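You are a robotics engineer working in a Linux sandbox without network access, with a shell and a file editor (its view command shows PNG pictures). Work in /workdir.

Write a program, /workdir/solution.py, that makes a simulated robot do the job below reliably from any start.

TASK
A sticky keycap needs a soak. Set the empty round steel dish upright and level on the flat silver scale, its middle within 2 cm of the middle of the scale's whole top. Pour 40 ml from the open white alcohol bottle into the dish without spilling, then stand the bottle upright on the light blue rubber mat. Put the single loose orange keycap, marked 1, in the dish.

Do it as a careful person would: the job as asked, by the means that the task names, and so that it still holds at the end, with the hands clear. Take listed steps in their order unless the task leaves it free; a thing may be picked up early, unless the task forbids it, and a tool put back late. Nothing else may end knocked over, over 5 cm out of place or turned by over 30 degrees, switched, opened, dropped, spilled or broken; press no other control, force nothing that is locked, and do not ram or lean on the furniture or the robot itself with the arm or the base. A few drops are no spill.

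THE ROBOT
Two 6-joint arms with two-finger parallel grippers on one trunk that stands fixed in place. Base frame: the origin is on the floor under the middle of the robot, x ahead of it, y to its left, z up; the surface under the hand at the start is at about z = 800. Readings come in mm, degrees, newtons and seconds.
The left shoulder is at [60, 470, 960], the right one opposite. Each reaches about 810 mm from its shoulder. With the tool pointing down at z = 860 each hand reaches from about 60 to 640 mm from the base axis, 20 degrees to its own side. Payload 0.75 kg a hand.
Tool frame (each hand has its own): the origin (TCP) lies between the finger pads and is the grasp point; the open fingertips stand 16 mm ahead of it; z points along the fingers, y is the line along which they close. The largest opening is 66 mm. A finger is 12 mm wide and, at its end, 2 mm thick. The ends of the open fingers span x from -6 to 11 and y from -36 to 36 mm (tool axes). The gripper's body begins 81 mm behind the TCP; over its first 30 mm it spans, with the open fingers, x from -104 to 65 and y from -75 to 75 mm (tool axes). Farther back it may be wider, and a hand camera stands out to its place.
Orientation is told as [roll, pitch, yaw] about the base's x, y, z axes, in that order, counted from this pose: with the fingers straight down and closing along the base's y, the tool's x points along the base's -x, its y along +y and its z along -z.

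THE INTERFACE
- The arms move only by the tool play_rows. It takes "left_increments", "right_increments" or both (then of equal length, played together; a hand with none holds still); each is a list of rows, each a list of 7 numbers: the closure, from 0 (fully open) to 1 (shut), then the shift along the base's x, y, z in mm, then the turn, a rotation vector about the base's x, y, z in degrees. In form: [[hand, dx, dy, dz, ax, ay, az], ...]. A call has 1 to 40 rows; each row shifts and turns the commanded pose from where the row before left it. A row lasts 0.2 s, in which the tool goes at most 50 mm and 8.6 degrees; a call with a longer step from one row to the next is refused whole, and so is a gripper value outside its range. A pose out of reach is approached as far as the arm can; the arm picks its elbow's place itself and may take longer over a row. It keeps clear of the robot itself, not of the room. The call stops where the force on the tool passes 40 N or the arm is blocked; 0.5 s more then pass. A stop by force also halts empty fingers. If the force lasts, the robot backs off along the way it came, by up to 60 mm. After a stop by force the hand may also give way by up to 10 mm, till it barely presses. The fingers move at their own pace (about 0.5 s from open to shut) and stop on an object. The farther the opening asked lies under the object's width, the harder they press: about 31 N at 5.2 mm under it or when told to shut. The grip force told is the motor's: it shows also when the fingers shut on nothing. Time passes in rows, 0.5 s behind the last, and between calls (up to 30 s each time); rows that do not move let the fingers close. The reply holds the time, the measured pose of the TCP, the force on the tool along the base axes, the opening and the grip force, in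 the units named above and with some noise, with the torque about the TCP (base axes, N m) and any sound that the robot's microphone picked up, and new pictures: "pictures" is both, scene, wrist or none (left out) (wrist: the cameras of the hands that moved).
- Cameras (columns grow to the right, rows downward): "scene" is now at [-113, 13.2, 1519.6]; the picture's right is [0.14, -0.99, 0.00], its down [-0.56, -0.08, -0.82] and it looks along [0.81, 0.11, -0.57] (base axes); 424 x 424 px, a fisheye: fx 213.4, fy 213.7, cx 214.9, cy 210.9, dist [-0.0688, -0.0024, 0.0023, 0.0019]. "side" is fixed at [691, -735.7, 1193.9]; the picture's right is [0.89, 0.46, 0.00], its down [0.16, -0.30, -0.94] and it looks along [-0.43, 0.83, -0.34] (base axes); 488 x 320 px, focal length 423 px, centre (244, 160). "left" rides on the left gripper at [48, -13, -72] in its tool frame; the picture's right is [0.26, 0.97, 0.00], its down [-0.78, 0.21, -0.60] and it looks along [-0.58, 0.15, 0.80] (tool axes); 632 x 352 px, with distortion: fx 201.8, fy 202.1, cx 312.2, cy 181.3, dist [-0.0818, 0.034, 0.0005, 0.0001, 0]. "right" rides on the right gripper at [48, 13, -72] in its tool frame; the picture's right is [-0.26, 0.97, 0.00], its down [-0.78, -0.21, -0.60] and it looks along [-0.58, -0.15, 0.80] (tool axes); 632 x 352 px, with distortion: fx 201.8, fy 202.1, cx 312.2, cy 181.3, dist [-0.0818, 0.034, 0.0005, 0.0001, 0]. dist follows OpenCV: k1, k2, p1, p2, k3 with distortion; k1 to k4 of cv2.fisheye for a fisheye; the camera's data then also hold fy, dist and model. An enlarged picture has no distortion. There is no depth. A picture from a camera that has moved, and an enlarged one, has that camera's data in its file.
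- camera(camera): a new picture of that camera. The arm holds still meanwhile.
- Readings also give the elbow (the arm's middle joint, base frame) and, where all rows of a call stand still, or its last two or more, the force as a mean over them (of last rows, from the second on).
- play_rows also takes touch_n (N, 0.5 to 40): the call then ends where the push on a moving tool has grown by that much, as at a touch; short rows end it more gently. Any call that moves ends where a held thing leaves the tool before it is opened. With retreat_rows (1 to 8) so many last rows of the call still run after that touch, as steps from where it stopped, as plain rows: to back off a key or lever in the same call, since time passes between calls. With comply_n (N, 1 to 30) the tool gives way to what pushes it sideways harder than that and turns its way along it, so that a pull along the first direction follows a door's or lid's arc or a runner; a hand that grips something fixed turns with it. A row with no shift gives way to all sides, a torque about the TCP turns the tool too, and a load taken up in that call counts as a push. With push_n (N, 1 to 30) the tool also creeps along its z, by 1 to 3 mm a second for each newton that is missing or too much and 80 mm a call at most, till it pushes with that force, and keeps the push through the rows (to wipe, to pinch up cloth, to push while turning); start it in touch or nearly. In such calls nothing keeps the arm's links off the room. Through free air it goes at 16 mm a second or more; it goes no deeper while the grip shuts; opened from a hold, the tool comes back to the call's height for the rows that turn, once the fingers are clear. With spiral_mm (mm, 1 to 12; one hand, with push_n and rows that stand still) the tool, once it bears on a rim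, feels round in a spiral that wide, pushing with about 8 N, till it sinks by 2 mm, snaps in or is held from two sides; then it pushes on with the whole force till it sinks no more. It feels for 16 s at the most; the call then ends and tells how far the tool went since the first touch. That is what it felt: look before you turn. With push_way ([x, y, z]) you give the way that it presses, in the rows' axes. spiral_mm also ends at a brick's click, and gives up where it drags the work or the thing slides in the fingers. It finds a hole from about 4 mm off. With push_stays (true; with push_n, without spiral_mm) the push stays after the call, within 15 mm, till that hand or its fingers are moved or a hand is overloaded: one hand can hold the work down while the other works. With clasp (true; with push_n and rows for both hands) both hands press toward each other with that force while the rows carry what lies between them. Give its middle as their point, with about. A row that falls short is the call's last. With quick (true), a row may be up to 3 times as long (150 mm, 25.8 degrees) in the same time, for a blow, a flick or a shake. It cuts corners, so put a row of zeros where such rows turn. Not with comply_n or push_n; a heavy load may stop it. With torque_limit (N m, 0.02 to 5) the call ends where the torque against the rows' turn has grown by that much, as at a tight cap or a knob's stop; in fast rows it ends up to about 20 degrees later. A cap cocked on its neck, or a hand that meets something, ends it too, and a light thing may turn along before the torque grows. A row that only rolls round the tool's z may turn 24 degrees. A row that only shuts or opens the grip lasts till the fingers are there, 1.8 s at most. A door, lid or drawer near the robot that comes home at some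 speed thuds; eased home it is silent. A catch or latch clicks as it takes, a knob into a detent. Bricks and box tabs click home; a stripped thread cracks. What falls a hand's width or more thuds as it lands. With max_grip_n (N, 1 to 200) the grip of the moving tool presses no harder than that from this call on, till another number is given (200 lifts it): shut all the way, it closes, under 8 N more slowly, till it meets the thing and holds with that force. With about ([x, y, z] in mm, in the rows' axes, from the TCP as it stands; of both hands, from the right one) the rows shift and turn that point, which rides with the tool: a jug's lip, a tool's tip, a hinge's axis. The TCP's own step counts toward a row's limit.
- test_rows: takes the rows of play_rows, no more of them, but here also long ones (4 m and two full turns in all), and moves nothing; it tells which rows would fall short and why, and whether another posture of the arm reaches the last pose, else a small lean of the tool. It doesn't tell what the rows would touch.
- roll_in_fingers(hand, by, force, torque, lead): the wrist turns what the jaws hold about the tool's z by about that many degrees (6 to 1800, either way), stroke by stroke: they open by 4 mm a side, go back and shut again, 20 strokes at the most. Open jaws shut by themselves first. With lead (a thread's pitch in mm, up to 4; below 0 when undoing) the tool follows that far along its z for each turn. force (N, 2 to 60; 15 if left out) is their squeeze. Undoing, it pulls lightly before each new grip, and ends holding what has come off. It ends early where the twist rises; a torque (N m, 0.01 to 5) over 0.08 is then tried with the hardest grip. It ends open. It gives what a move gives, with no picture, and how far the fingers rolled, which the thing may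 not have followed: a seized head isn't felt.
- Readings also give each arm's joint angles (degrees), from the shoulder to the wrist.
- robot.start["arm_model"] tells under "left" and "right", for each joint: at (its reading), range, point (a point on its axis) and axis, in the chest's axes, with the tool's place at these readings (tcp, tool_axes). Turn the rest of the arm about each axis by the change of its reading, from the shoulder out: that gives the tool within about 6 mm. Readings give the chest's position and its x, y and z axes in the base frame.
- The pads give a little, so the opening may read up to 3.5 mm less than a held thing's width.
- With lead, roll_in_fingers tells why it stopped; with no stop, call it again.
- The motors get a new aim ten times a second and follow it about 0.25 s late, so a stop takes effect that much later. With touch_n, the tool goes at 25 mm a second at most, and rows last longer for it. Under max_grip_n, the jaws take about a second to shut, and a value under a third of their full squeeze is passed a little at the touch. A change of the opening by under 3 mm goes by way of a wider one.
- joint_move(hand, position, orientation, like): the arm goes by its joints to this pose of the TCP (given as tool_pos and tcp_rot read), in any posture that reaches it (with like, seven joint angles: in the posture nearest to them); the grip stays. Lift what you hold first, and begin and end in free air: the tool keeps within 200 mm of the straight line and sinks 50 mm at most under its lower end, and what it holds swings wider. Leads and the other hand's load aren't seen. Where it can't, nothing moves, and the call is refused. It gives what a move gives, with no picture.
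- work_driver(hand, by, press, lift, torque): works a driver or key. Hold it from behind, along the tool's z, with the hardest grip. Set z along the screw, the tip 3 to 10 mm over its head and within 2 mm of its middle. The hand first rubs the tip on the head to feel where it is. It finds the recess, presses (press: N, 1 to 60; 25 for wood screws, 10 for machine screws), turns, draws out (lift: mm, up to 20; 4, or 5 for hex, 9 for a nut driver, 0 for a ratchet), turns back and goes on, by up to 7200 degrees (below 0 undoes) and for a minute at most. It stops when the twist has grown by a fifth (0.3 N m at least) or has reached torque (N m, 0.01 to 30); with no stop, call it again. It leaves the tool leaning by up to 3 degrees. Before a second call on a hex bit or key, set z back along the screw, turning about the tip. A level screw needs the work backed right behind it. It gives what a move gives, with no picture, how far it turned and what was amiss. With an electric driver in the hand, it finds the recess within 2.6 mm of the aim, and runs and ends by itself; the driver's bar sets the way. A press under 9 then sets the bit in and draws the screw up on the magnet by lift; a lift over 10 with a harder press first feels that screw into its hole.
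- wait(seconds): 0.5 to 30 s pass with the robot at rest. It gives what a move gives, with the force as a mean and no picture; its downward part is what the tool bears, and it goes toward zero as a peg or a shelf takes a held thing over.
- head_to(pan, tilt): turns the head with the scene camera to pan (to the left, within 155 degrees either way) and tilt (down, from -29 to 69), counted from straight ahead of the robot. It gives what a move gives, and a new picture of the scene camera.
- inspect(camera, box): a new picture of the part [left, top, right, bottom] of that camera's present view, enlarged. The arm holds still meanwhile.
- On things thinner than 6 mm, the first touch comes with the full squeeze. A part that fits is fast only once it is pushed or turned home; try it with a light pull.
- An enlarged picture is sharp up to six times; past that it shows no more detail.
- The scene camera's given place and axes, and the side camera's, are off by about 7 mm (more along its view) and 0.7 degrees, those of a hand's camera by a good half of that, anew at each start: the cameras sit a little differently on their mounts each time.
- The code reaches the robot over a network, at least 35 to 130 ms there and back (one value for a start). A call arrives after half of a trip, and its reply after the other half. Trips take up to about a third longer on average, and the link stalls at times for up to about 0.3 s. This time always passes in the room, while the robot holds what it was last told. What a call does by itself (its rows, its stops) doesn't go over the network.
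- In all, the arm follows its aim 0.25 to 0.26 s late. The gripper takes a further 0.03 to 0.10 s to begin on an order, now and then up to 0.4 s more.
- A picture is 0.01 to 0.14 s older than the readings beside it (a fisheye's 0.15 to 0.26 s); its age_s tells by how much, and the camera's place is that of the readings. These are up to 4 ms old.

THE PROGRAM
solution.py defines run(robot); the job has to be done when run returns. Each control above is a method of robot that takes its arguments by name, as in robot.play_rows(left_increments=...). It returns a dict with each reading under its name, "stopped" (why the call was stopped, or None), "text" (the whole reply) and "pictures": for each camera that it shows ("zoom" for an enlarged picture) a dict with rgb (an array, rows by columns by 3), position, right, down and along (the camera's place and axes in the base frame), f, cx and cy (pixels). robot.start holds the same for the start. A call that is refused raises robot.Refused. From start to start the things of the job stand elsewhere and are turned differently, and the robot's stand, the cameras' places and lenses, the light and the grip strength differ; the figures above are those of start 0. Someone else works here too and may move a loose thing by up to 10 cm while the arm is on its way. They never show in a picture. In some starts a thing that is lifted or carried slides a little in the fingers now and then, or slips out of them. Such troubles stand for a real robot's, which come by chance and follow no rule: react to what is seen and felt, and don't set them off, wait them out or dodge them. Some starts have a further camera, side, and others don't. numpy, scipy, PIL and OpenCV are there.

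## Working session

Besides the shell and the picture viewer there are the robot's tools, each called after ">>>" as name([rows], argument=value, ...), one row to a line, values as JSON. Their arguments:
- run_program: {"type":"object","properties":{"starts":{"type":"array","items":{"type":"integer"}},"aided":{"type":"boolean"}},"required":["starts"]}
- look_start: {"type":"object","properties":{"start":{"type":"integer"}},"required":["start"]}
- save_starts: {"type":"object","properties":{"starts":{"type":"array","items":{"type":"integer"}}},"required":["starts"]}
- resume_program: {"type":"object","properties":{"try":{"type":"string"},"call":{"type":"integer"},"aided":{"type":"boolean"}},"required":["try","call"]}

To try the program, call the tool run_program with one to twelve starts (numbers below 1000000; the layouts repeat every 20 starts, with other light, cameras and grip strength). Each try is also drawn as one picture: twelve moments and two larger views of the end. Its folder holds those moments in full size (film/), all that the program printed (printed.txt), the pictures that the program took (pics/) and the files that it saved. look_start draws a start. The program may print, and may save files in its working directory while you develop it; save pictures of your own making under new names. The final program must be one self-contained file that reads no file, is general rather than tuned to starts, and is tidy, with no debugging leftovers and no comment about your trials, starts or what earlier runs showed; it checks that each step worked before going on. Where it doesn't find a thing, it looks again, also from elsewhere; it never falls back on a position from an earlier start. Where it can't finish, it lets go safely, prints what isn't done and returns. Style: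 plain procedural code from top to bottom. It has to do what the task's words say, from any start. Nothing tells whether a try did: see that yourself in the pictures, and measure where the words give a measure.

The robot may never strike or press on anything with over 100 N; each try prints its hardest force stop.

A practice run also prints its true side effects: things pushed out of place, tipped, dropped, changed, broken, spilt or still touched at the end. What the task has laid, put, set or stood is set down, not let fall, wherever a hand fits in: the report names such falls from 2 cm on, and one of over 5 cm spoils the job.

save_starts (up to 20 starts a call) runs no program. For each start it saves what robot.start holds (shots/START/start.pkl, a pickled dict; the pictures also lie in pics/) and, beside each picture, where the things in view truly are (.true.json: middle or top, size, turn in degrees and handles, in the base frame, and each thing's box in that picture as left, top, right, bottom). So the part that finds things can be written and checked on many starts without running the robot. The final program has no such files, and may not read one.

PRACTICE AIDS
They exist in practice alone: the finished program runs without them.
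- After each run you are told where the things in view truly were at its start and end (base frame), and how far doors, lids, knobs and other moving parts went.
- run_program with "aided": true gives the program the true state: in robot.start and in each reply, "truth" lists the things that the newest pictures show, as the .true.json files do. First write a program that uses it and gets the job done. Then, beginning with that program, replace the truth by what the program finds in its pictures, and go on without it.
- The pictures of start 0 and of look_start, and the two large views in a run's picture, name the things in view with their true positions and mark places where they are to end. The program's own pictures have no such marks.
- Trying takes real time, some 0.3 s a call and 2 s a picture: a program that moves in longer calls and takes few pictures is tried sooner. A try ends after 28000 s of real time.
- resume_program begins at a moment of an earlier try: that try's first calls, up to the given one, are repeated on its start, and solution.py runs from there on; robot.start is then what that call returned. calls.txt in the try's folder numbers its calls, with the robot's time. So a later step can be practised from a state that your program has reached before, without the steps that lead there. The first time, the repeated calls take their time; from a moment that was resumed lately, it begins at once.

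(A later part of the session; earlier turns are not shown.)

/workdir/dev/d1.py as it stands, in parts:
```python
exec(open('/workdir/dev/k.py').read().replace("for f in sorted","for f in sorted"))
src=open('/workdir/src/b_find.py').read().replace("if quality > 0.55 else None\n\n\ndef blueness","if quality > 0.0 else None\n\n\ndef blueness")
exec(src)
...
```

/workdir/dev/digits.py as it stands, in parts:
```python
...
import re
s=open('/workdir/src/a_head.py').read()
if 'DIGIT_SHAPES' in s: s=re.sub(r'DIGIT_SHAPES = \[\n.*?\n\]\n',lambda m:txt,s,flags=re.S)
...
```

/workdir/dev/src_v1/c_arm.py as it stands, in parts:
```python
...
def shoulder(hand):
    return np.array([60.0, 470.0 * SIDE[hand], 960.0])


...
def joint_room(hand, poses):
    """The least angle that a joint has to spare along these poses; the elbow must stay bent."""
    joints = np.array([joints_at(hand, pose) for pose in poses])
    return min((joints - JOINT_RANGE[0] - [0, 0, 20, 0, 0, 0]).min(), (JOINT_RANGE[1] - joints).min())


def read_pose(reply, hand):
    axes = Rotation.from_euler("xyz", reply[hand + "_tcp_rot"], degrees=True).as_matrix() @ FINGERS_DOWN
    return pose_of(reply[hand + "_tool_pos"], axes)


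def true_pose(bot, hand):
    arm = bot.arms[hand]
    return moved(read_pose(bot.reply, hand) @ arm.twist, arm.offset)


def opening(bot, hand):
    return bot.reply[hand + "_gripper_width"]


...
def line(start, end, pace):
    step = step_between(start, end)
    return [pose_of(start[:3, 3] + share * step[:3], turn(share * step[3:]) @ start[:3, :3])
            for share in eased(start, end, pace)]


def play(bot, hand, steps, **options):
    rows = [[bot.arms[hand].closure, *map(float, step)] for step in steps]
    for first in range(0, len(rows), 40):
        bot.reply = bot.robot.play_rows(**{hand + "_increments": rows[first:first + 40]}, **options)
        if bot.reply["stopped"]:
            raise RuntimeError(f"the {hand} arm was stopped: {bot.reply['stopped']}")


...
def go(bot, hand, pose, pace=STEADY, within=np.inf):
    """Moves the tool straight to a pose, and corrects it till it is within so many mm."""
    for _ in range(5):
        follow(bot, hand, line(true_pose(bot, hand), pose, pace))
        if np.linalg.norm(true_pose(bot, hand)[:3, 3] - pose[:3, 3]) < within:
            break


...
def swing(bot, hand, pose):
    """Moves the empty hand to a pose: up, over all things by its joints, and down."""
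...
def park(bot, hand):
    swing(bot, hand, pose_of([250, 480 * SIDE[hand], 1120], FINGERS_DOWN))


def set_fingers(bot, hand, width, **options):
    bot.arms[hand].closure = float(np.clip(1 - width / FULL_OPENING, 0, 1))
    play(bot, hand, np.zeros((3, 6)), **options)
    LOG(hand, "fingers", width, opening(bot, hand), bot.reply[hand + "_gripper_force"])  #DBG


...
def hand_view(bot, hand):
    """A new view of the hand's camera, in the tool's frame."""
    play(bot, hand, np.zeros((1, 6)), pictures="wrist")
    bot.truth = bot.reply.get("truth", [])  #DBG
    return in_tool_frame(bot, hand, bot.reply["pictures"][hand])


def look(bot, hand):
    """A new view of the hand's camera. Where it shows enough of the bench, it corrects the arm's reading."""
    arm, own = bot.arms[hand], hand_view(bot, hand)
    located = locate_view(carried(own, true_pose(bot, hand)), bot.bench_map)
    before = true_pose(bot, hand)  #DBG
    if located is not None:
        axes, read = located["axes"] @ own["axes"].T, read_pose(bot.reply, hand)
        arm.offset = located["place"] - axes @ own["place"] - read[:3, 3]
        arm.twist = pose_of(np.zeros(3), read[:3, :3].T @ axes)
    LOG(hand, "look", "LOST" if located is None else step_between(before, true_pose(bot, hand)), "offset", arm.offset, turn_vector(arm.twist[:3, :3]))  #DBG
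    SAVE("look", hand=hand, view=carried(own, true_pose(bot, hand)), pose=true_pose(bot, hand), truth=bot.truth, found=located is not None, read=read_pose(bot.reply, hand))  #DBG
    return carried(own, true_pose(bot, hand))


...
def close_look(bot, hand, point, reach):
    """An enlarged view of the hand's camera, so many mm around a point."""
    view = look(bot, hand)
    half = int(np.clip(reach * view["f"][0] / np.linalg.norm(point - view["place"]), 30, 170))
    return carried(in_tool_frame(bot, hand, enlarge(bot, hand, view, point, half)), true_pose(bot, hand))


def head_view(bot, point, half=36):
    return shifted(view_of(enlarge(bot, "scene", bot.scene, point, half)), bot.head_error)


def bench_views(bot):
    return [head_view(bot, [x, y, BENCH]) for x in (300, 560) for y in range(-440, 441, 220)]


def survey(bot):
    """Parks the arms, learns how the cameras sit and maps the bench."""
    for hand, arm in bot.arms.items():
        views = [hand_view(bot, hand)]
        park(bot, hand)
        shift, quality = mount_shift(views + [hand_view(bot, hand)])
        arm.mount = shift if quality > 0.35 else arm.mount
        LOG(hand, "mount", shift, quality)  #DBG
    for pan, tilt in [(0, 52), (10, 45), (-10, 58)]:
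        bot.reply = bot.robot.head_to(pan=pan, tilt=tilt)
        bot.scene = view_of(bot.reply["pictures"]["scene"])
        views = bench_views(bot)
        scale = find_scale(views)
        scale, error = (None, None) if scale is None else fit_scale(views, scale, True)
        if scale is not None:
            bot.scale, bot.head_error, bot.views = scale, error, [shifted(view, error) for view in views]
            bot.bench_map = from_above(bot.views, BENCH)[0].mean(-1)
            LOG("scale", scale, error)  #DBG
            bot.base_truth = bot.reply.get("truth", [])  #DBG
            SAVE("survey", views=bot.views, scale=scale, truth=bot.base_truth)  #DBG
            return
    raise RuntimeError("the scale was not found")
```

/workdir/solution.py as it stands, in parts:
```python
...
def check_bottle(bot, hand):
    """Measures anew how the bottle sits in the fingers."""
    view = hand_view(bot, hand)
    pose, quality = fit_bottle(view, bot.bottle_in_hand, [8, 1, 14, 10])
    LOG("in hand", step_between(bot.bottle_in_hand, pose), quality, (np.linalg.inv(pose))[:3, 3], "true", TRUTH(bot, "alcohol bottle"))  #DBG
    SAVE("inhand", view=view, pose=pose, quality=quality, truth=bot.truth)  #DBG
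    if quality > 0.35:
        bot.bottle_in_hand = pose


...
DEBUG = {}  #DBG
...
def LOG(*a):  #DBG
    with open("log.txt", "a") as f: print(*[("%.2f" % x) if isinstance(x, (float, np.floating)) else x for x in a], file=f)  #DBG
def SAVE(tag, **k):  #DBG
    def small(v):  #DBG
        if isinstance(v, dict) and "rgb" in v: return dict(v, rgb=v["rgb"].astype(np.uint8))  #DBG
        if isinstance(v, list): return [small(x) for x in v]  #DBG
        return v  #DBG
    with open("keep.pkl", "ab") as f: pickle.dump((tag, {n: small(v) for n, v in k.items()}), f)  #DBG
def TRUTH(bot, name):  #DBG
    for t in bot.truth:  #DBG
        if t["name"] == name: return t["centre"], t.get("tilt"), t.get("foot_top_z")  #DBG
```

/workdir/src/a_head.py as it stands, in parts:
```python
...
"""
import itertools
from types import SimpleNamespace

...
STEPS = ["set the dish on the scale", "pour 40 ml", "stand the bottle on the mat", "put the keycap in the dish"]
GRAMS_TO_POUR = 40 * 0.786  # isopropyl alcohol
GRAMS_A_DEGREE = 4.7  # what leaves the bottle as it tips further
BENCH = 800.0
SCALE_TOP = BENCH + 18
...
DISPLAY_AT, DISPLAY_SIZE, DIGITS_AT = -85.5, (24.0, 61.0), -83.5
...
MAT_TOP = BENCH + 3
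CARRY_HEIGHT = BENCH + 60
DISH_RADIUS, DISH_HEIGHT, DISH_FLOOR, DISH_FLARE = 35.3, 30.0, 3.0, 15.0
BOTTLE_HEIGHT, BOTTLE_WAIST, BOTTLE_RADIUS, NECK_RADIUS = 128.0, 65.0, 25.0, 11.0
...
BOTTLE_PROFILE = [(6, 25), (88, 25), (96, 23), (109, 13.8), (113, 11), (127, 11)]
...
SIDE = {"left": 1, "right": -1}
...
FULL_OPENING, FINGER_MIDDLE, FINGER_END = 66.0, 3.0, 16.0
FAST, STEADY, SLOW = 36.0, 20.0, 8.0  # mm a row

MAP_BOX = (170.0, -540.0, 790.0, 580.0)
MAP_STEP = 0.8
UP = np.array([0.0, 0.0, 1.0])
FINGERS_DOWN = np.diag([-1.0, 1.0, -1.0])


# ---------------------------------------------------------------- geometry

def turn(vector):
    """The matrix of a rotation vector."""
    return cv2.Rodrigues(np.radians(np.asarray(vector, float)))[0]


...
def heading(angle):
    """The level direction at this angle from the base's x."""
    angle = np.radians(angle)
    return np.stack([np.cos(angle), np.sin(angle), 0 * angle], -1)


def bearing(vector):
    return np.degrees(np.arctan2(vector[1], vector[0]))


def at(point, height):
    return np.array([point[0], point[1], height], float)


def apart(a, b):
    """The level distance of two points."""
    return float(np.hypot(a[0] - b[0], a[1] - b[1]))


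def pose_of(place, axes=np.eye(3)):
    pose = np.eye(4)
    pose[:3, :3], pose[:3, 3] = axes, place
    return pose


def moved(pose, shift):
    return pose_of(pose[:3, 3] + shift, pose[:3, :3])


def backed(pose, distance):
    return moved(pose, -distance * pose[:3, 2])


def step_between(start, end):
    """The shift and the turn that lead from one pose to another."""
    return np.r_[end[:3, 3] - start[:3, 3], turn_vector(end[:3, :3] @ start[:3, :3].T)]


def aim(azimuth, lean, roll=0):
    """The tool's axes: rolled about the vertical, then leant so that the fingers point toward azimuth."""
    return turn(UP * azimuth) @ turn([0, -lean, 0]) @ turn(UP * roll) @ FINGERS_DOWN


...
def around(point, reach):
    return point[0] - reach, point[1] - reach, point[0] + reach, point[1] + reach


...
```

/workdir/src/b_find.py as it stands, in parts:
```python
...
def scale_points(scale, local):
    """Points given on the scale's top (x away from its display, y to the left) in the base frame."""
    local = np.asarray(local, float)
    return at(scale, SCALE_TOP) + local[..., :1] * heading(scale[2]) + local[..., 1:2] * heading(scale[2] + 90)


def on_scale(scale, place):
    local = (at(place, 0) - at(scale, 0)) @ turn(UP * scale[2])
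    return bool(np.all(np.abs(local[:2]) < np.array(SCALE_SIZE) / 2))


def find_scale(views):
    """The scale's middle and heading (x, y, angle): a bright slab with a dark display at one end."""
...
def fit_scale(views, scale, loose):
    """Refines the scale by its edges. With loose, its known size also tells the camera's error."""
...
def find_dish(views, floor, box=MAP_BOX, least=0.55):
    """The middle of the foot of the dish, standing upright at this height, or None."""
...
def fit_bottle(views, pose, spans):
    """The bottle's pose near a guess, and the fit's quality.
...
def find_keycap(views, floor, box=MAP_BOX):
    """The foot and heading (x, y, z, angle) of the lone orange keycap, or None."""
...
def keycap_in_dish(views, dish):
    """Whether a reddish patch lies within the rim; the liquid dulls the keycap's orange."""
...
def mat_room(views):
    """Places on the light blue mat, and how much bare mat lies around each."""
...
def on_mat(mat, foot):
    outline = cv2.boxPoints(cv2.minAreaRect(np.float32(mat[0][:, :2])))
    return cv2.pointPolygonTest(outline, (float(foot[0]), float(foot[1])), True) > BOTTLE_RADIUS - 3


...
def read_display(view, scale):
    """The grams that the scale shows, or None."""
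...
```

```bash
cd /workdir && python3 - <<'E'
p='/workdir/src/c_arm.py'; s=open(p).read()
s=s.replace('''def opening(bot, hand):''','''def correct(bot, hand, pose):
    """Takes this pose as the tool's true one."""
    arm, read = bot.arms[hand], read_pose(bot.reply, hand)
    arm.offset = pose[:3, 3] - read[:3, 3]
    arm.twist = pose_of(np.zeros(3), read[:3, :3].T @ pose[:3, :3])


def opening(bot, hand):''')
s=s.replace('''    arm, own = bot.arms[hand], hand_view(bot, hand)
''','''    own = hand_view(bot, hand)
    arm = bot.arms[hand]  #DBG
''')
s=s.replace('''        axes, read = located["axes"] @ own["axes"].T, read_pose(bot.reply, hand)
        arm.offset = located["place"] - axes @ own["place"] - read[:3, 3]
        arm.twist = pose_of(np.zeros(3), read[:3, :3].T @ axes)
''','''        axes = located["axes"] @ own["axes"].T
        correct(bot, hand, pose_of(located["place"] - axes @ own["place"], axes))
''')
s=s.replace('''        arm.mount = shift if quality > 0.35 else arm.mount
''','''        if quality > 0.35:
            arm.mount += shift
''')
s=s.replace('def head_view(bot, point, half=36):','def head_view(bot, point, half):').replace('head_view(bot, [x, y, BENCH]) for','head_view(bot, [x, y, BENCH], 36) for')
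open(p,'w').write(s)
p='/workdir/src/a_head.py'; s=open(p).read()
s=s.replace('import itertools\n','import contextlib\nimport itertools\n')
open(p,'w').write(s)
p='/workdir/src/b_find.py'; s=open(p).read()
s=s.replace('True) > BOTTLE_RADIUS - 3','True) > BOTTLE_RADIUS - 5')
open(p,'w').write(s)
E
cat > src/d_job.py <<'E'


def post_watcher(bot, hand, place, target):
    """Holds the empty hand above a place, with its camera toward the target."""
    set_fingers(bot, hand, FULL_OPENING)
    swing(bot, hand, pose_of(at(place, BENCH + 110), aim(bearing(target - place), 26)))


def search(bot, find, name):
    """What find tells of a thing on the scale or the bench. If the head doesn't see it, the hands look."""
    for post in [None, *itertools.product(SIDE, [(300, 340), (440, 300), (360, 120)])]:
        views = bot.views
        if post is not None:
            hand, (x, y) = post
            place = np.array([x, y * SIDE[hand], BENCH + 220])
            set_fingers(bot, hand, FULL_OPENING)
            swing(bot, hand, pose_of(place, aim(azimuth_of(hand, place), 0)))
            views = [look(bot, hand)]
            park(bot, hand)
        for floor, box in [(SCALE_TOP, around(bot.scale, 170)), (BENCH, MAP_BOX)]:
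            found = find(views, floor, box)
            if found is not None and (floor == SCALE_TOP) == on_scale(bot.scale, found):
                LOG("search", name, found, post, DEBUG.get(name))  #DBG
                return found
    raise RuntimeError(f"the {name} was not found")


def check_scale(bot, views):
    """Takes up a new place of the scale, should the views show one."""
    scale = find_scale(views)
    scale = None if scale is None else fit_scale(views, scale, False)[0]
    LOG("check scale", None if scale is None else scale - bot.scale)  #DBG
    if scale is not None and apart(scale, bot.scale) > 4:
        bot.scale = scale


def check_dish(bot, view):
    seen = find_dish([view], SCALE_TOP, around(bot.dish, 150))
    LOG("check dish", None if seen is None else seen - bot.dish, DEBUG["dish"])  #DBG
    if seen is not None and apart(seen, bot.dish) > 10:
        raise RuntimeError("the dish has been moved")


def weigh(bot, watcher=None):
    """The grams on the scale's display, as the head sees it, or else a hand that watches already or is brought."""
    place = scale_points(bot.scale, [DISPLAY_AT, 0])
    for eye in ["head", watcher or "head", "head", watcher or "left"]:
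        if eye == "head":
            view = head_view(bot, place, 16)
        elif watcher:
            view = close_look(bot, eye, place, 45)
        else:
            post_watcher(bot, eye, place + [30, 130, 0], place)
            view = close_look(bot, eye, place, 45)
            park(bot, eye)
        grams = read_display(view, bot.scale)
        SAVE("display", view=view, scale=bot.scale, grams=grams, fits=DEBUG["fits"], eye=eye)  #DBG
        if grams is not None:
            return grams
    raise RuntimeError("the scale's display could not be read")


# ---------------------------------------------------------------- taking and setting down

def nearer_hand(bot, place):
    return "left" if place[1] > bot.scale[1] else "right"


def other(hand):
    return "left" if hand == "right" else "right"


def azimuth_of(hand, place):
    return bearing(place[:2] - shoulder(hand)[:2])


def easiest(hand, choices, path_of):
    """The first of the choices whose path leaves the joints ample room, or else the roomiest."""
    return max(choices, key=lambda choice: min(12, joint_room(hand, path_of(choice))))


def take(bot, hand, name, thing, grasp_of, find):
    """Brings the hand to a thing in stages, with a look at each, and grips it. Gives the grip's pose."""
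    arm, grip = bot.arms[hand], GRIPS[name]
    set_fingers(bot, hand, grip.wide)
    grasp, stage = grasp_of(thing), 0
    swing(bot, hand, backed(grasp, grip.stages[0]))
    arm.grip = grip
    for _ in range(16):
        seen = find(look(bot, hand), thing)
        LOG("take", name, stage, thing, seen, DEBUG.get("last"))  #DBG
        if seen is None:
            raise RuntimeError(f"the {name} was not where it had been seen")
        if apart(seen, thing) > 8:
            go(bot, hand, backed(grasp, grip.stages[0]))
            grasp, stage = grasp_of(seen), 0
        else:
            grasp = moved(grasp, (seen - thing)[:3])
            miss = step_between(true_pose(bot, hand), backed(grasp, grip.stages[stage]))
            stage += np.linalg.norm(miss[:3]) < 2.5 + grip.stages[stage] / 8
        if stage == len(grip.stages):
            set_fingers(bot, hand, 0)
            if not grip.least < opening(bot, hand) < grip.most:
                raise RuntimeError(f"the fingers missed the {name}")
            arm.home = true_pose(bot, hand)
            return arm.home
        thing = seen
        go(bot, hand, backed(grasp, grip.stages[stage]), STEADY, 1.5 + grip.stages[stage] / 15)
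    raise RuntimeError(f"the hand could not be brought to the {name}")


def set_down(bot, hand, pose):
    go(bot, hand, moved(pose, UP * 10), SLOW, 2)
    go(bot, hand, moved(pose, -UP * 1.5), SLOW)


def release(bot, hand, width):
    """Opens the hand and draws it back along its fingers."""
    arm = bot.arms[hand]
    distance, arm.grip, arm.home = arm.grip.stages[0], None, None
    set_fingers(bot, hand, width)
    go(bot, hand, backed(true_pose(bot, hand), distance))


def clear_hands(bot):
    """Sets what a hand still holds back where it stood, and parks both."""
    for hand, arm in bot.arms.items():
        if arm.home is not None and opening(bot, hand) > arm.grip.least:
            now = true_pose(bot, hand)
            height = max(now[2, 3], arm.home[2, 3] + 60)
            go(bot, hand, pose_of(at(now[:3, 3], height), now[:3, :3]))
            go(bot, hand, pose_of(at(arm.home[:3, 3], height), arm.home[:3, :3]))
            set_down(bot, hand, arm.home)
        if arm.grip is not None:
            release(bot, hand, arm.grip.wide)
        park(bot, hand)


# ---------------------------------------------------------------- the dish

def dish_grasp(hand, foot, veer):
    """The tool's pose that pinches the dish's wall, so many degrees round from the arm's side."""
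    azimuth = azimuth_of(hand, foot) + veer
    axes = aim(azimuth, DISH_FLARE, 90 * SIDE[hand])
    rim = foot + UP * DISH_HEIGHT - DISH_RADIUS * heading(azimuth)
    return pose_of(rim + axes @ [-FINGER_MIDDLE, 0, 4], axes)


def place_dish(bot):
    hand = "left" if bot.dish[1] > bot.scale[1] - 100 else "right"
    over = dish_grasp(hand, at(bot.scale, SCALE_TOP + 20), 0)

    def lifted(grasp):
        return moved(grasp, UP * (over[2, 3] - grasp[2, 3]))

    def grasp_of(place):
        return easiest(hand, [dish_grasp(hand, place, veer) for veer in (0, 30, -30, 55, -55, 80, -80)],
                       lambda grasp: [grasp] + line(lifted(grasp), over, 80))

    def find(view, place):
        seen = find_dish([view], place[2], around(place, 160))
        return find_dish([view], place[2], around(place, 48), 0.38) if seen is None else seen

    grasp = take(bot, hand, "dish", bot.dish, grasp_of, find)
    go(bot, hand, lifted(grasp), SLOW, 4)
    look(bot, hand); LOG("true", TRUTH(bot, "rinsing dish"))  #DBG
    go(bot, hand, over, STEADY, 6)
    look(bot, hand)
    LOG("true", TRUTH(bot, "rinsing dish"))  #DBG
    check_scale(bot, [head_view(bot, at(bot.scale, SCALE_TOP), 64)])
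    set_down(bot, hand, dish_grasp(hand, at(bot.scale, SCALE_TOP), 0))
    look(bot, hand); LOG("true", TRUTH(bot, "rinsing dish"))  #DBG
    release(bot, hand, 20)


# ---------------------------------------------------------------- the bottle

def standing(foot, azimuth):
    """The pose of the upright bottle, its x being the way that the fingers point."""
    return pose_of(foot, turn(UP * azimuth))


def tipped(dish, azimuth, way, tilt):
    """The bottle's pose, tipped toward way with its lip over the dish and its side clear of rim and scale."""
    tipping = turn(heading(way + 90) * tilt)
    lip = UP * BOTTLE_HEIGHT + NECK_RADIUS * heading(way)
    heights = np.arange(BOTTLE_HEIGHT)
    radii = np.interp(heights, *np.transpose(BOTTLE_PROFILE))
    side = (np.outer(heights, UP) + np.outer(radii, heading(way)) - lip) @ tipping.T
    ground = np.where(side @ heading(way) > -DISH_RADIUS, DISH_HEIGHT, 0)
    gap = np.interp(tilt, [45, 70], [25, 14])
    spout = dish + UP * ((ground - side[:, 2]).max() + gap) - 4 * heading(way)
    return pose_of(spout - tipping @ lip, tipping @ turn(UP * azimuth))


def holding(bot, bottle):
    """The tool's pose that gives the held bottle this pose."""
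    return bottle @ np.linalg.inv(bot.bottle_in_hand)


def check_bottle(bot, hand):
    """Measures anew how the bottle sits in the fingers."""
    view = hand_view(bot, hand)
    pose, quality = fit_bottle([view], bot.bottle_in_hand, [16, 1, 14, 12, 0])
    LOG("in hand", np.linalg.inv(pose)[:3, 3], bearing(pose[[2, 0], 2] * [-1, 1]), quality, "true", TRUTH(bot, "alcohol bottle"))  #DBG
    SAVE("inhand", view=view, pose=pose, quality=quality, truth=bot.truth)  #DBG
    if quality > 0.35:
        bot.bottle_in_hand = pose


def take_bottle(bot, hand, foot):
    tool_on_bottle = pose_of([8, 0, BOTTLE_WAIST], aim(0, 55))

    def grasp_of(place):
        azimuths = azimuth_of(hand, place) - SIDE[hand] * np.array([35, 25, 15, 0])
        return easiest(hand, [standing(place, azimuth) @ tool_on_bottle for azimuth in azimuths],
                       lambda grasp: [grasp, backed(grasp, GRIPS["bottle"].stages[0])])

    def find(view, place):
        pose, quality = fit_bottle([view], pose_of(place), [12, 12, 6, 0, 0])
        DEBUG.update(last=quality)  #DBG
        return pose[:3, 3] if quality > 0.4 else None

    grasp = take(bot, hand, "bottle", foot, grasp_of, find)
    bot.bottle_in_hand = np.linalg.inv(tool_on_bottle)
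    check_bottle(bot, hand)
    go(bot, hand, moved(grasp, UP * (CARRY_HEIGHT - foot[2])), SLOW, 5)
    check_bottle(bot, hand)


def watch_bottle(bot, hand):
    """Corrects the reading of the arm that holds the bottle, by the other hand's and the head's view of it."""
    check_bottle(bot, hand)
    guess = true_pose(bot, hand) @ bot.bottle_in_hand
    middle = guess[:3] @ [0, 0, 75, 1]
    views = [close_look(bot, other(hand), middle, 120), head_view(bot, middle, 32)]
    pose, quality = fit_bottle(views, guess, [22, 22, 16, 4, 4])
    LOG("watch", step_between(guess, pose), quality, "est", pose[:3] @ [0, 0, 64, 1] - at(bot.dish, 0), np.degrees(np.arccos(pose[2, 2])), "true", TRUTH(bot, "alcohol bottle"), (TRUTH(bot, "rinsing dish") or [0])[0])  #DBG
    SAVE("watch", head=views[1], view=views[0], pose=pose, guess=guess, quality=quality, truth=bot.truth, dish=bot.dish)  #DBG
    if quality < 0.28:
        raise RuntimeError("the held bottle was not seen")
    correct(bot, hand, holding(bot, pose))
    return views[0]


def roll(bot, hand, way, angle):
    """Tips the bottle toward way by so many degrees, with the wrist's last joint alone."""
    axis = true_pose(bot, hand)[:3, 2]
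    step = axis * angle / (axis @ heading(way + 90))
    play(bot, hand, [np.r_[0, 0, 0, step / 2]] * 2)
    if hasattr(bot.arms[hand], "cmd"): bot.arms[hand].cmd[:3, :3] = turn(step) @ bot.arms[hand].cmd[:3, :3]  #DBG


def meter(bot, hand, way):
    """Tips the flowing bottle a little further whenever the flow has eased, till the scale has gained enough."""
    readings, rolled = [weigh(bot, other(hand))], 0
    while rolled < 15:
        missing = bot.tare + GRAMS_TO_POUR - np.mean(readings[-2:])
        if missing < 0:
            LOG("METER end", readings, bot.reply["time"])  #DBG
            return
        if len(readings) > 3 and readings[-1] - readings[-4] <= max(1, missing / 5):
            angle = np.clip(0.55 * missing / GRAMS_A_DEGREE, 0.2, 1.5)
            LOG("METER", readings, angle, bot.reply["time"])  #DBG
            roll(bot, hand, way, angle)
            readings, rolled = readings[-1:], rolled + angle
        else:
            play(bot, hand, np.zeros((1, 6)))
        readings.append(weigh(bot, other(hand)))
    raise RuntimeError("too little flowed")


def pour(bot, hand):
    """Tips the bottle over the dish till it flows, meters the flow, and rights the bottle."""
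    inward, radial = -SIDE[hand], azimuth_of(hand, bot.dish)

    def poses(choice):
        azimuth, way = choice
        upright = standing(at(bot.dish, CARRY_HEIGHT) - 90 * heading(way), azimuth)
        return [holding(bot, pose) for pose in [upright] + [tipped(bot.dish, *choice, tilt) for tilt in (50, 70, 90)]]

    choice = easiest(hand, [(radial + inward * veer, radial + inward * (veer + aside))
                            for aside in (50, 58) for veer in (30, 22, 38)], poses)
    way = choice[1]
    post_watcher(bot, other(hand), bot.dish + 190 * heading(way - 65 * inward), bot.dish)
    go(bot, hand, poses(choice)[0], STEADY, 6)
    watch_bottle(bot, hand)
    check_dish(bot, head_view(bot, bot.dish, 50))
    before = weigh(bot, other(hand))
    try:
        for tilt in [45, 55, *range(60, 100, 3)]:
            go(bot, hand, holding(bot, tipped(bot.dish, *choice, tilt)))
            check_dish(bot, watch_bottle(bot, hand))
            if tilt >= bot.flow_tilt or weigh(bot, other(hand)) > before + 1:
                bot.flow_tilt = tilt
                break
        meter(bot, hand, way)
    finally:
        roll(bot, hand, way, -6)
        upright, half_tipped = poses(choice)[:2]
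        go(bot, hand, half_tipped)
        go(bot, hand, upright)
    LOG("POURED", weigh(bot) - bot.tare)  #DBG


def stand_bottle(bot, hand, mat):
    """Stands the held bottle on a bare part of the mat that the arm reaches well."""
    points, room = mat
    spots = points[np.argsort(np.linalg.norm(points - shoulder(hand), axis=1) / 25 - np.minimum(room, 48))[:3000:25]]
    now, lift = true_pose(bot, hand), UP * (CARRY_HEIGHT - MAT_TOP)
    choices = [standing(spot, azimuth_of(hand, spot) - SIDE[hand] * veer) for spot in spots for veer in (30, 15)]
    goal = easiest(hand, choices, lambda pose: line(now, holding(bot, moved(pose, lift)), 150) + [holding(bot, pose)])
    LOG("spot", goal[:3, 3], room[np.argmin(np.linalg.norm(points - goal[:3, 3], axis=1))])  #DBG
    post_watcher(bot, other(hand), at(bot.scale, BENCH) + [60, -190 * SIDE[hand], 0], goal[:3, 3])
    go(bot, hand, holding(bot, moved(goal, lift)), STEADY, 8)
    watch_bottle(bot, hand)
    go(bot, hand, holding(bot, moved(goal, UP * 22)), SLOW, 4)
    watch_bottle(bot, hand)
    set_down(bot, hand, holding(bot, goal))
    watch_bottle(bot, hand)  #DBG
    release(bot, hand, FULL_OPENING)


# ---------------------------------------------------------------- the keycap

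def tips_at(place, azimuth, lean):
    """The tool's pose with the lowest edge of the fingertips at this place."""
    axes = aim(azimuth, lean)
    return pose_of(place - axes @ [FINGER_MIDDLE + 1, 0, FINGER_END] + UP * 5 * np.sin(np.radians(lean)), axes)


def sink_keycap(bot, keycap):
    hand = nearer_hand(bot, keycap) if keycap[2] < SCALE_TOP else "left" if bot.scale[1] > 0 else "right"

    def grasp_of(place):
        radial = azimuth_of(hand, place)
        azimuth = radial + (place[3] - radial + 45) % 90 - 45
        return easiest(hand, [tips_at(place[:3] + UP * 1.5, azimuth, lean) for lean in (0, 15, 30, 40)],
                       lambda grasp: [grasp, backed(grasp, GRIPS["keycap"].stages[0])])

    def find(view, place):
        return find_keycap([view], place[2], around(place, 140))

    grasp = take(bot, hand, "keycap", keycap, grasp_of, find)
    go(bot, hand, moved(grasp, UP * (SCALE_TOP + 60 - keycap[2])), SLOW, 8)
    look(bot, hand); LOG("true", TRUTH(bot, "number keycap"))  #DBG
    check_dish(bot, head_view(bot, bot.dish, 50))
    radial = azimuth_of(hand, bot.dish)
    goal = easiest(hand, [tips_at(bot.dish + UP * (DISH_FLOOR + 13) + heading(radial) * lean / 5, radial, lean)
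                          for lean in range(10, 45, 5)], lambda pose: [pose, backed(pose, 60)])
    go(bot, hand, backed(goal, 55), STEADY, 4)
    look(bot, hand)
    LOG("true", TRUTH(bot, "number keycap"), "lean", np.degrees(np.arccos(-goal[2, 2])))  #DBG
    go(bot, hand, backed(goal, 25), SLOW, 2.5)
    go(bot, hand, goal, SLOW, 2.5)
    look(bot, hand); LOG("true", TRUTH(bot, "number keycap"), TRUTH(bot, "rinsing dish"))  #DBG
    release(bot, hand, opening(bot, hand) + 8)


# ---------------------------------------------------------------- the job

def next_step(bot):
    """Looks over the bench and does the first thing that is left to do. Tells whether all is done."""
    bot.left_to_do = STEPS
    check_scale(bot, bot.views)
    bot.dish = search(bot, find_dish, "dish")
    if apart(bot.dish, bot.scale) > 12:
        place_dish(bot)
        return False

    bot.left_to_do = STEPS[1:]
    grams = weigh(bot)
    bot.tare = grams if bot.tare is None else bot.tare
    poured = grams > bot.tare + GRAMS_TO_POUR - 2.5
    bot.left_to_do = STEPS[2:] if poured else STEPS[1:]
    bottle, mat = search(bot, find_bottle, "bottle"), mat_room(bot.views)
    if mat is None:
        raise RuntimeError("the mat was not found")
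    if not poured or not on_mat(mat, bottle):
        hand = nearer_hand(bot, bottle)
        take_bottle(bot, hand, bottle)
        if not poured:
            pour(bot, hand)
        stand_bottle(bot, hand, mat)
        return False

    bot.left_to_do = STEPS[3:]
    if not keycap_in_dish(bot.views, bot.dish):
        sink_keycap(bot, search(bot, find_keycap, "keycap"))
        return False
    LOG("GRAMS", grams - bot.tare, bot.reply["time"])  #DBG
    return True


def run(robot):
    arms = {hand: SimpleNamespace(offset=np.zeros(3), twist=np.eye(4), mount=np.zeros(3), slack=np.zeros(6),
                                  closure=0.0, grip=None, home=None) for hand in SIDE}
    bot = SimpleNamespace(robot=robot, reply=robot.start, arms=arms, head_error=np.zeros(6), scale=None, tare=None,
                          flow_tilt=np.inf, left_to_do=STEPS)
    for _ in range(12):
        try:
            if bot.scale is None:
                survey(bot)
            else:
                clear_hands(bot)
                bot.views = bench_views(bot)
                SAVE("views", views=bot.views)  #DBG
            if next_step(bot):
                print("All is done.")
                return
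        except (RuntimeError, robot.Refused) as trouble:
            print("Trouble:", trouble)
            LOG("TROUBLE", trouble)  #DBG
    with contextlib.suppress(RuntimeError, robot.Refused):
        clear_hands(bot)
    print("Not done:", "; ".join(bot.left_to_do))
E
python3 - <<'E'
p='/workdir/src/a_head.py'; s=open(p).read()
s=s.replace('''FAST, STEADY, SLOW = 36.0, 20.0, 8.0  # mm a row
''','''FAST, STEADY, SLOW = 36.0, 20.0, 8.0  # mm a row

# For each thing: the distances at which the hand looks on its way, its opening then, and the bounds of a good grip.
GRIPS = {
    "dish": SimpleNamespace(stages=(90, 35, 0), wide=26, least=1.2, most=9),
    "bottle": SimpleNamespace(stages=(130, 65, 0), wide=FULL_OPENING, least=36, most=54),
    "keycap": SimpleNamespace(stages=(80, 30, 0), wide=40, least=6, most=24),
}
''')
open(p,'w').write(s)
E
dev/build.sh; python3 -m pyflakes solution.py 2>&1 | head
```

```text
1210 solution.py
python3.13: No module named pyflakes
```

>>> run_program(starts=[45,46,47,48,49,50,51,52], aided=true)

```text
start 45: the program ran to its end; ended at 305 s after 288 calls; force stops 0; side effects: none; picture: runs/015_start45/film.png
truly, at the start (base frame, mm): rinsing dish middle [290.0, 281.0, 815.0], turned -146.0 degrees; parts scale pan top [368.0, 70.0, 818.0], turned -90.0 degrees; alcohol bottle middle [266.0, -208.0, 864.0], turned -15.0 degrees; silicone mat middle [590.0, 0.0, 801.0], turned -89.0 degrees; number keycap middle [330.0, -200.0, 804.0], turned -90.0 degrees; dish top [290.0, 281.0, 804.0], turned -146.0 degrees; parts scale middle [350.0, 70.0, 809.0], turned -90.0 degrees; parts scale tare button middle [264.0, 15.0, 819.0], slid to -0.0 (shut 0.0, open 2.0); board brush middle [515.0, -50.0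, 807.0], turned -84.0 degrees; pair of tweezers middle [600.0, -212.0, 804.0], turned -6.0 degrees; leg middle [592.0, -217.0, 804.0], turned to -0.0 degrees (shut 0.0, open 4.0); green row board middle [590.0, 70.0, 805.0], turned -87.0 degrees; iron lead middle [677.0, 282.0, 807.0]; wrapped left keyboard case middle [594.0, -414.0, 827.0], turned -90.0 degrees
truly, at the end (base frame, mm): rinsing dish middle [350.0, 68.0, 833.0], turned -159.0 degrees; parts scale pan top [368.0, 70.0, 818.0], turned -90.0 degrees; alcohol bottle middle [583.0, -103.0, 867.0], turned -37.0 degrees; silicone mat middle [590.0, 0.0, 801.0], turned -89.0 degrees; number keycap middle [350.0, 68.0, 826.0], turned -121.0 degrees; dish top [350.0, 68.0, 822.0], turned -159.0 degrees
truly, parts that move: parts scale tare button slides from 0 (shut) to 2 (open) mm: -0 at the start, -0 to -0 on the way, -0 at the end; leg turns from 0 (shut) to 4 (open) degrees: -0 at the start, -0 to -0 on the way, -0 at the end; solder spool turns from 0 (shut) to 360 (open) degrees: 0 at the start, 0 to 0 on the way, 0 at the end; reflow plate dial turns from 0 (shut) to 180 (open) degrees: 0 at the start, 0 to 0 on the way, 0 at the end
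All is done.

start 46: the program ran to its end; ended at 305 s after 283 calls; force stops 0; side effects: none; picture: runs/015_start46/film.png
truly, at the start (base frame, mm): rinsing dish middle [307.0, 303.0, 815.0], turned 34.0 degrees; parts scale pan top [368.0, 70.0, 818.0], turned -90.0 degrees; alcohol bottle middle [385.0, -172.0, 864.0], turned 26.0 degrees; silicone mat middle [590.0, 0.0, 801.0], turned -89.0 degrees; number keycap middle [330.0, -200.0, 804.0], turned -90.0 degrees; dish top [307.0, 303.0, 804.0], turned 34.0 degrees; parts scale tare button middle [264.0, 15.0, 819.0], slid to -0.0 (shut 0.0, open 2.0); parts scale middle [350.0, 70.0, 809.0], turned -90.0 degrees; board brush middle [515.0, -50.0, 807.0], turned -84.0 degrees; green row board middle [590.0, 70.0, 805.0], turned -87.0 degrees; pair of tweezers middle [600.0, -212.0, 804.0], turned -6.0 degrees
truly, at the end (base frame, mm): rinsing dish middle [349.0, 70.0, 833.0], turned 12.0 degrees; parts scale pan top [368.0, 70.0, 818.0], turned -90.0 degrees; alcohol bottle middle [582.0, -101.0, 867.0], turned 13.0 degrees; silicone mat middle [590.0, 0.0, 801.0], turned -89.0 degrees; dish top [349.0, 70.0, 822.0], turned 12.0 degrees
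truly, parts that move: parts scale tare button slides from 0 (shut) to 2 (open) mm: -0 at the start, -0 to -0 on the way, -0 at the end; leg turns from 0 (shut) to 4 (open) degrees: -0 at the start, -0 to -0 on the way, -0 at the end; solder spool turns from 0 (shut) to 360 (open) degrees: 0 at the start, 0 to 0 on the way, 0 at the end; reflow plate switch turns from -12 (shut) to 12 (open) degrees: -12 at the start, -12 to -12 on the way, -12 at the end; reflow plate dial turns from 0 (shut) to 180 (open) degrees: 0 at the start, 0 to 0 on the way, 0 at the end
All is done.

start 47: the program ran to its end; ended at 326 s after 297 calls; force stops 0; side effects: none; picture: runs/015_start47/film.png
truly, at the start (base frame, mm): rinsing dish middle [340.0, 260.0, 815.0], turned -166.0 degrees; parts scale pan top [368.0, 20.0, 818.0], turned -90.0 degrees; alcohol bottle middle [264.0, -168.0, 864.0], turned -115.0 degrees; silicone mat middle [590.0, -50.0, 801.0], turned -89.0 degrees; number keycap middle [330.0, -250.0, 804.0], turned -90.0 degrees; dish top [340.0, 260.0, 804.0], turned -166.0 degrees; parts scale tare button middle [264.0, -35.0, 819.0], slid to -0.0 (shut 0.0, open 2.0); parts scale middle [350.0, 20.0, 809.0], turned -90.0 degrees; board brush middle [515.0, -100.0, 807.0], turned -84.0 degrees; green row board middle [590.0, 20.0, 805.0], turned -87.0 degrees
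truly, at the end (base frame, mm): rinsing dish middle [346.0, 19.0, 833.0], turned 170.0 degrees; parts scale pan top [368.0, 20.0, 818.0], turned -90.0 degrees; alcohol bottle middle [581.0, -155.0, 867.0], turned -144.0 degrees; silicone mat middle [590.0, -50.0, 801.0], turned -89.0 degrees; number keycap middle [350.0, 19.0, 826.0], turned -29.0 degrees; dish top [346.0, 19.0, 822.0], turned 170.0 degrees
truly, parts that move: parts scale tare button slides from 0 (shut) to 2 (open) mm: -0 at the start, -0 to -0 on the way, -0 at the end; leg turns from 0 (shut) to 4 (open) degrees: -0 at the start, -0 to -0 on the way, -0 at the end; solder spool turns from 0 (shut) to 360 (open) degrees: 0 at the start, 0 to 0 on the way, 0 at the end; reflow plate dial turns from 0 (shut) to 180 (open) degrees: 0 at the start, 0 to 0 on the way, 0 at the end
All is done.

start 48: the program ran to its end; ended at 297 s after 268 calls; force stops 0; side effects: none; picture: runs/015_start48/film.png
truly, at the start (base frame, mm): rinsing dish middle [435.0, 409.0, 815.0], turned 39.0 degrees; parts scale pan top [368.0, 120.0, 818.0], turned -90.0 degrees; alcohol bottle middle [442.0, -128.0, 864.0], turned -7.0 degrees; silicone mat middle [590.0, 50.0, 801.0], turned -89.0 degrees; number keycap middle [330.0, -150.0, 804.0], turned -90.0 degrees; dish top [435.0, 409.0, 804.0], turned 39.0 degrees; parts scale tare button middle [264.0, 65.0, 819.0], slid to -0.0 (shut 0.0, open 2.0); board brush middle [515.0, 0.0, 807.0], turned -84.0 degrees; parts scale middle [350.0, 120.0, 809.0], turned -90.0 degrees; pair of tweezers middle [600.0, -162.0, 804.0], turned -6.0 degrees; leg middle [592.0, -167.0, 804.0], turned to -0.0 degrees (shut 0.0, open 4.0); green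 row board middle [590.0, 120.0, 805.0], turned -87.0 degrees; wrapped left keyboard case middle [594.0, -364.0, 827.0], turned -90.0 degrees
truly, at the end (base frame, mm): rinsing dish middle [350.0, 121.0, 833.0], turned 1.0 degrees; parts scale pan top [368.0, 120.0, 818.0], turned -90.0 degrees; alcohol bottle middle [581.0, -52.0, 867.0], turned -14.0 degrees; silicone mat middle [590.0, 50.0, 801.0], turned -89.0 degrees; number keycap middle [353.0, 128.0, 826.0], turned -105.0 degrees; dish top [350.0, 121.0, 822.0], turned 1.0 degrees
truly, parts that move: parts scale tare button slides from 0 (shut) to 2 (open) mm: -0 at the start, -0 to -0 on the way, -0 at the end; leg turns from 0 (shut) to 4 (open) degrees: -0 at the start, -0 to -0 on the way, -0 at the end; solder spool turns from 0 (shut) to 360 (open) degrees: 0 at the start, 0 to 0 on the way, 0 at the end; reflow plate dial turns from 0 (shut) to 180 (open) degrees: 0 at the start, 0 to 0 on the way, 0 at the end
All is done.

start 49: the program ran to its end; ended at 291 s after 257 calls; force stops 0; side effects: none; picture: runs/015_start49/film.png
truly, at the start (base frame, mm): rinsing dish middle [359.0, 293.0, 815.0], turned -25.0 degrees; parts scale pan top [368.0, 20.0, 818.0], turned -90.0 degrees; alcohol bottle middle [248.0, -237.0, 864.0], turned 178.0 degrees; silicone mat middle [590.0, -50.0, 801.0], turned -89.0 degrees; number keycap middle [330.0, -250.0, 804.0], turned -90.0 degrees; dish top [359.0, 293.0, 804.0], turned -25.0 degrees; parts scale tare button middle [264.0, -35.0, 819.0], slid to -0.0 (shut 0.0, open 2.0); parts scale middle [350.0, 20.0, 809.0], turned -90.0 degrees; board brush middle [515.0, -100.0, 807.0], turned -84.0 degrees; green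 row board middle [590.0, 20.0, 805.0], turned -87.0 degrees; pair of tweezers middle [600.0, -263.0, 804.0], turned -6.0 degrees; leg middle [592.0, -267.0, 804.0], turned to -0.0 degrees (shut 0.0, open 4.0); iron lead middle [677.0, 232.0, 807.0]
truly, at the end (base frame, mm): rinsing dish middle [348.0, 21.0, 833.0], turned -47.0 degrees; parts scale pan top [368.0, 20.0, 818.0], turned -90.0 degrees; alcohol bottle middle [581.0, -153.0, 867.0], turned 153.0 degrees; silicone mat middle [590.0, -50.0, 801.0], turned -89.0 degrees; number keycap middle [351.0, 22.0, 826.0], turned -28.0 degrees; dish top [348.0, 21.0, 822.0], turned -47.0 degrees
truly, parts that move: parts scale tare button slides from 0 (shut) to 2 (open) mm: -0 at the start, -0 to -0 on the way, -0 at the end; leg turns from 0 (shut) to 4 (open) degrees: -0 at the start, -0 to -0 on the way, -0 at the end; solder spool turns from 0 (shut) to 360 (open) degrees: 0 at the start, 0 to 0 on the way, 0 at the end
All is done.

start 50: the program ran to its end; ended at 317 s after 275 calls; force stops 0; side effects: none; picture: runs/015_start50/film.png
truly, at the start (base frame, mm): rinsing dish middle [282.0, 368.0, 815.0], turned -96.0 degrees; parts scale pan top [368.0, 70.0, 818.0], turned -90.0 degrees; alcohol bottle middle [240.0, -73.0, 864.0], turned 52.0 degrees; silicone mat middle [590.0, 0.0, 801.0], turned -89.0 degrees; number keycap middle [330.0, -200.0, 804.0], turned -90.0 degrees; dish top [282.0, 368.0, 804.0], turned -96.0 degrees; parts scale tare button middle [264.0, 15.0, 819.0], slid to -0.0 (shut 0.0, open 2.0); parts scale middle [350.0, 70.0, 809.0], turned -90.0 degrees; board brush middle [515.0, -50.0, 807.0], turned -84.0 degrees; green row board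 middle [590.0, 70.0, 805.0], turned -87.0 degrees; pair of tweezers middle [600.0, -212.0, 804.0], turned -6.0 degrees; leg middle [592.0, -217.0, 804.0], turned to -0.0 degrees (shut 0.0, open 4.0)
truly, at the end (base frame, mm): rinsing dish middle [349.0, 70.0, 833.0], turned -129.0 degrees; parts scale pan top [368.0, 70.0, 818.0], turned -90.0 degrees; alcohol bottle middle [579.0, -101.0, 867.0], turned 17.0 degrees; silicone mat middle [590.0, 0.0, 801.0], turned -89.0 degrees; dish top [349.0, 70.0, 822.0], turned -129.0 degrees
truly, parts that move: parts scale tare button slides from 0 (shut) to 2 (open) mm: -0 at the start, -0 to -0 on the way, -0 at the end; leg turns from 0 (shut) to 4 (open) degrees: -0 at the start, -0 to -0 on the way, -0 at the end; solder spool turns from 0 (shut) to 360 (open) degrees: 0 at the start, 0 to 0 on the way, 0 at the end; reflow plate dial turns from 0 (shut) to 180 (open) degrees: 0 at the start, 0 to 0 on the way, 0 at the end
All is done.

start 51: the program ran to its end; ended at 302 s after 276 calls; force stops 0; side effects: none; picture: runs/015_start51/film.png
truly, at the start (base frame, mm): rinsing dish middle [256.0, 267.0, 815.0], turned 69.0 degrees; parts scale pan top [368.0, 70.0, 818.0], turned -90.0 degrees; alcohol bottle middle [327.0, -253.0, 864.0], turned 97.0 degrees; silicone mat middle [590.0, 0.0, 801.0], turned -89.0 degrees; number keycap middle [330.0, -200.0, 804.0], turned -90.0 degrees; dish top [256.0, 267.0, 804.0], turned 69.0 degrees; parts scale middle [350.0, 70.0, 809.0], turned -90.0 degrees; parts scale tare button middle [264.0, 15.0, 819.0], slid to -0.0 (shut 0.0, open 2.0); board brush middle [515.0, -50.0, 807.0], turned -84.0 degrees; green row board middle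 [590.0, 70.0, 805.0], turned -87.0 degrees; pair of tweezers middle [600.0, -213.0, 804.0], turned -6.0 degrees; leg middle [592.0, -217.0, 804.0], turned to -0.0 degrees (shut 0.0, open 4.0); iron lead middle [677.0, 282.0, 807.0]
truly, at the end (base frame, mm): rinsing dish middle [347.0, 71.0, 833.0], turned 61.0 degrees; parts scale pan top [368.0, 70.0, 818.0], turned -90.0 degrees; alcohol bottle middle [584.0, -103.0, 867.0], turned 88.0 degrees; silicone mat middle [590.0, 0.0, 801.0], turned -89.0 degrees; number keycap middle [348.0, 78.0, 826.0], turned -14.0 degrees; dish top [347.0, 71.0, 822.0], turned 61.0 degrees
truly, parts that move: parts scale tare button slides from 0 (shut) to 2 (open) mm: -0 at the start, -0 to -0 on the way, -0 at the end; leg turns from 0 (shut) to 4 (open) degrees: -0 at the start, -0 to -0 on the way, -0 at the end; solder spool turns from 0 (shut) to 360 (open) degrees: 0 at the start, 0 to 0 on the way, 0 at the end; reflow plate dial turns from 0 (shut) to 180 (open) degrees: 0 at the start, 0 to 0 on the way, 0 at the end
All is done.

start 52: the program ran to its end; ended at 369 s after 287 calls; force stops 0; side effects: sampler/cap1 tipped; picture: runs/015_start52/film.png
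truly, at the start (base frame, mm): rinsing dish middle [446.0, 312.0, 815.0], turned 168.0 degrees; parts scale pan top [368.0, 70.0, 818.0], turned -90.0 degrees; alcohol bottle middle [314.0, -115.0, 864.0], turned 154.0 degrees; silicone mat middle [590.0, 0.0, 801.0], turned -89.0 degrees; number keycap middle [330.0, -200.0, 804.0], turned -90.0 degrees; dish top [446.0, 312.0, 804.0], turned 168.0 degrees; parts scale tare button middle [264.0, 15.0, 819.0], slid to -0.0 (shut 0.0, open 2.0); parts scale middle [350.0, 70.0, 809.0], turned -90.0 degrees; board brush middle [515.0, -50.0, 807.0], turned -84.0 degrees; green row board middle [590.0, 70.0, 805.0], turned -87.0 degrees; pair of tweezers middle [600.0, -213.0, 804.0], turned -6.0 degrees
truly, at the end (base frame, mm): rinsing dish middle [348.0, 69.0, 833.0], turned 131.0 degrees; parts scale pan top [368.0, 70.0, 818.0], turned -90.0 degrees; alcohol bottle middle [582.0, -104.0, 867.0], turned 129.0 degrees; silicone mat middle [590.0, 0.0, 801.0], turned -89.0 degrees; number keycap middle [348.0, 70.0, 826.0], turned 152.0 degrees; dish top [348.0, 69.0, 822.0], turned 131.0 degrees
truly, parts that move: parts scale tare button slides from 0 (shut) to 2 (open) mm: -0 at the start, -0 to -0 on the way, -0 at the end; leg turns from 0 (shut) to 4 (open) degrees: -0 at the start, -0 to -0 on the way, -0 at the end; solder spool turns from 0 (shut) to 360 (open) degrees: 0 at the start, 0 to 0 on the way, 0 at the end; reflow plate dial turns from 0 (shut) to 180 (open) degrees: 0 at the start, 0 to 0 on the way, 0 at the end
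Trouble: the right arm was stopped: stopped in row 14 (right hand): the held thing left the tool; the commanded pose is now the measured one
All is done.
```

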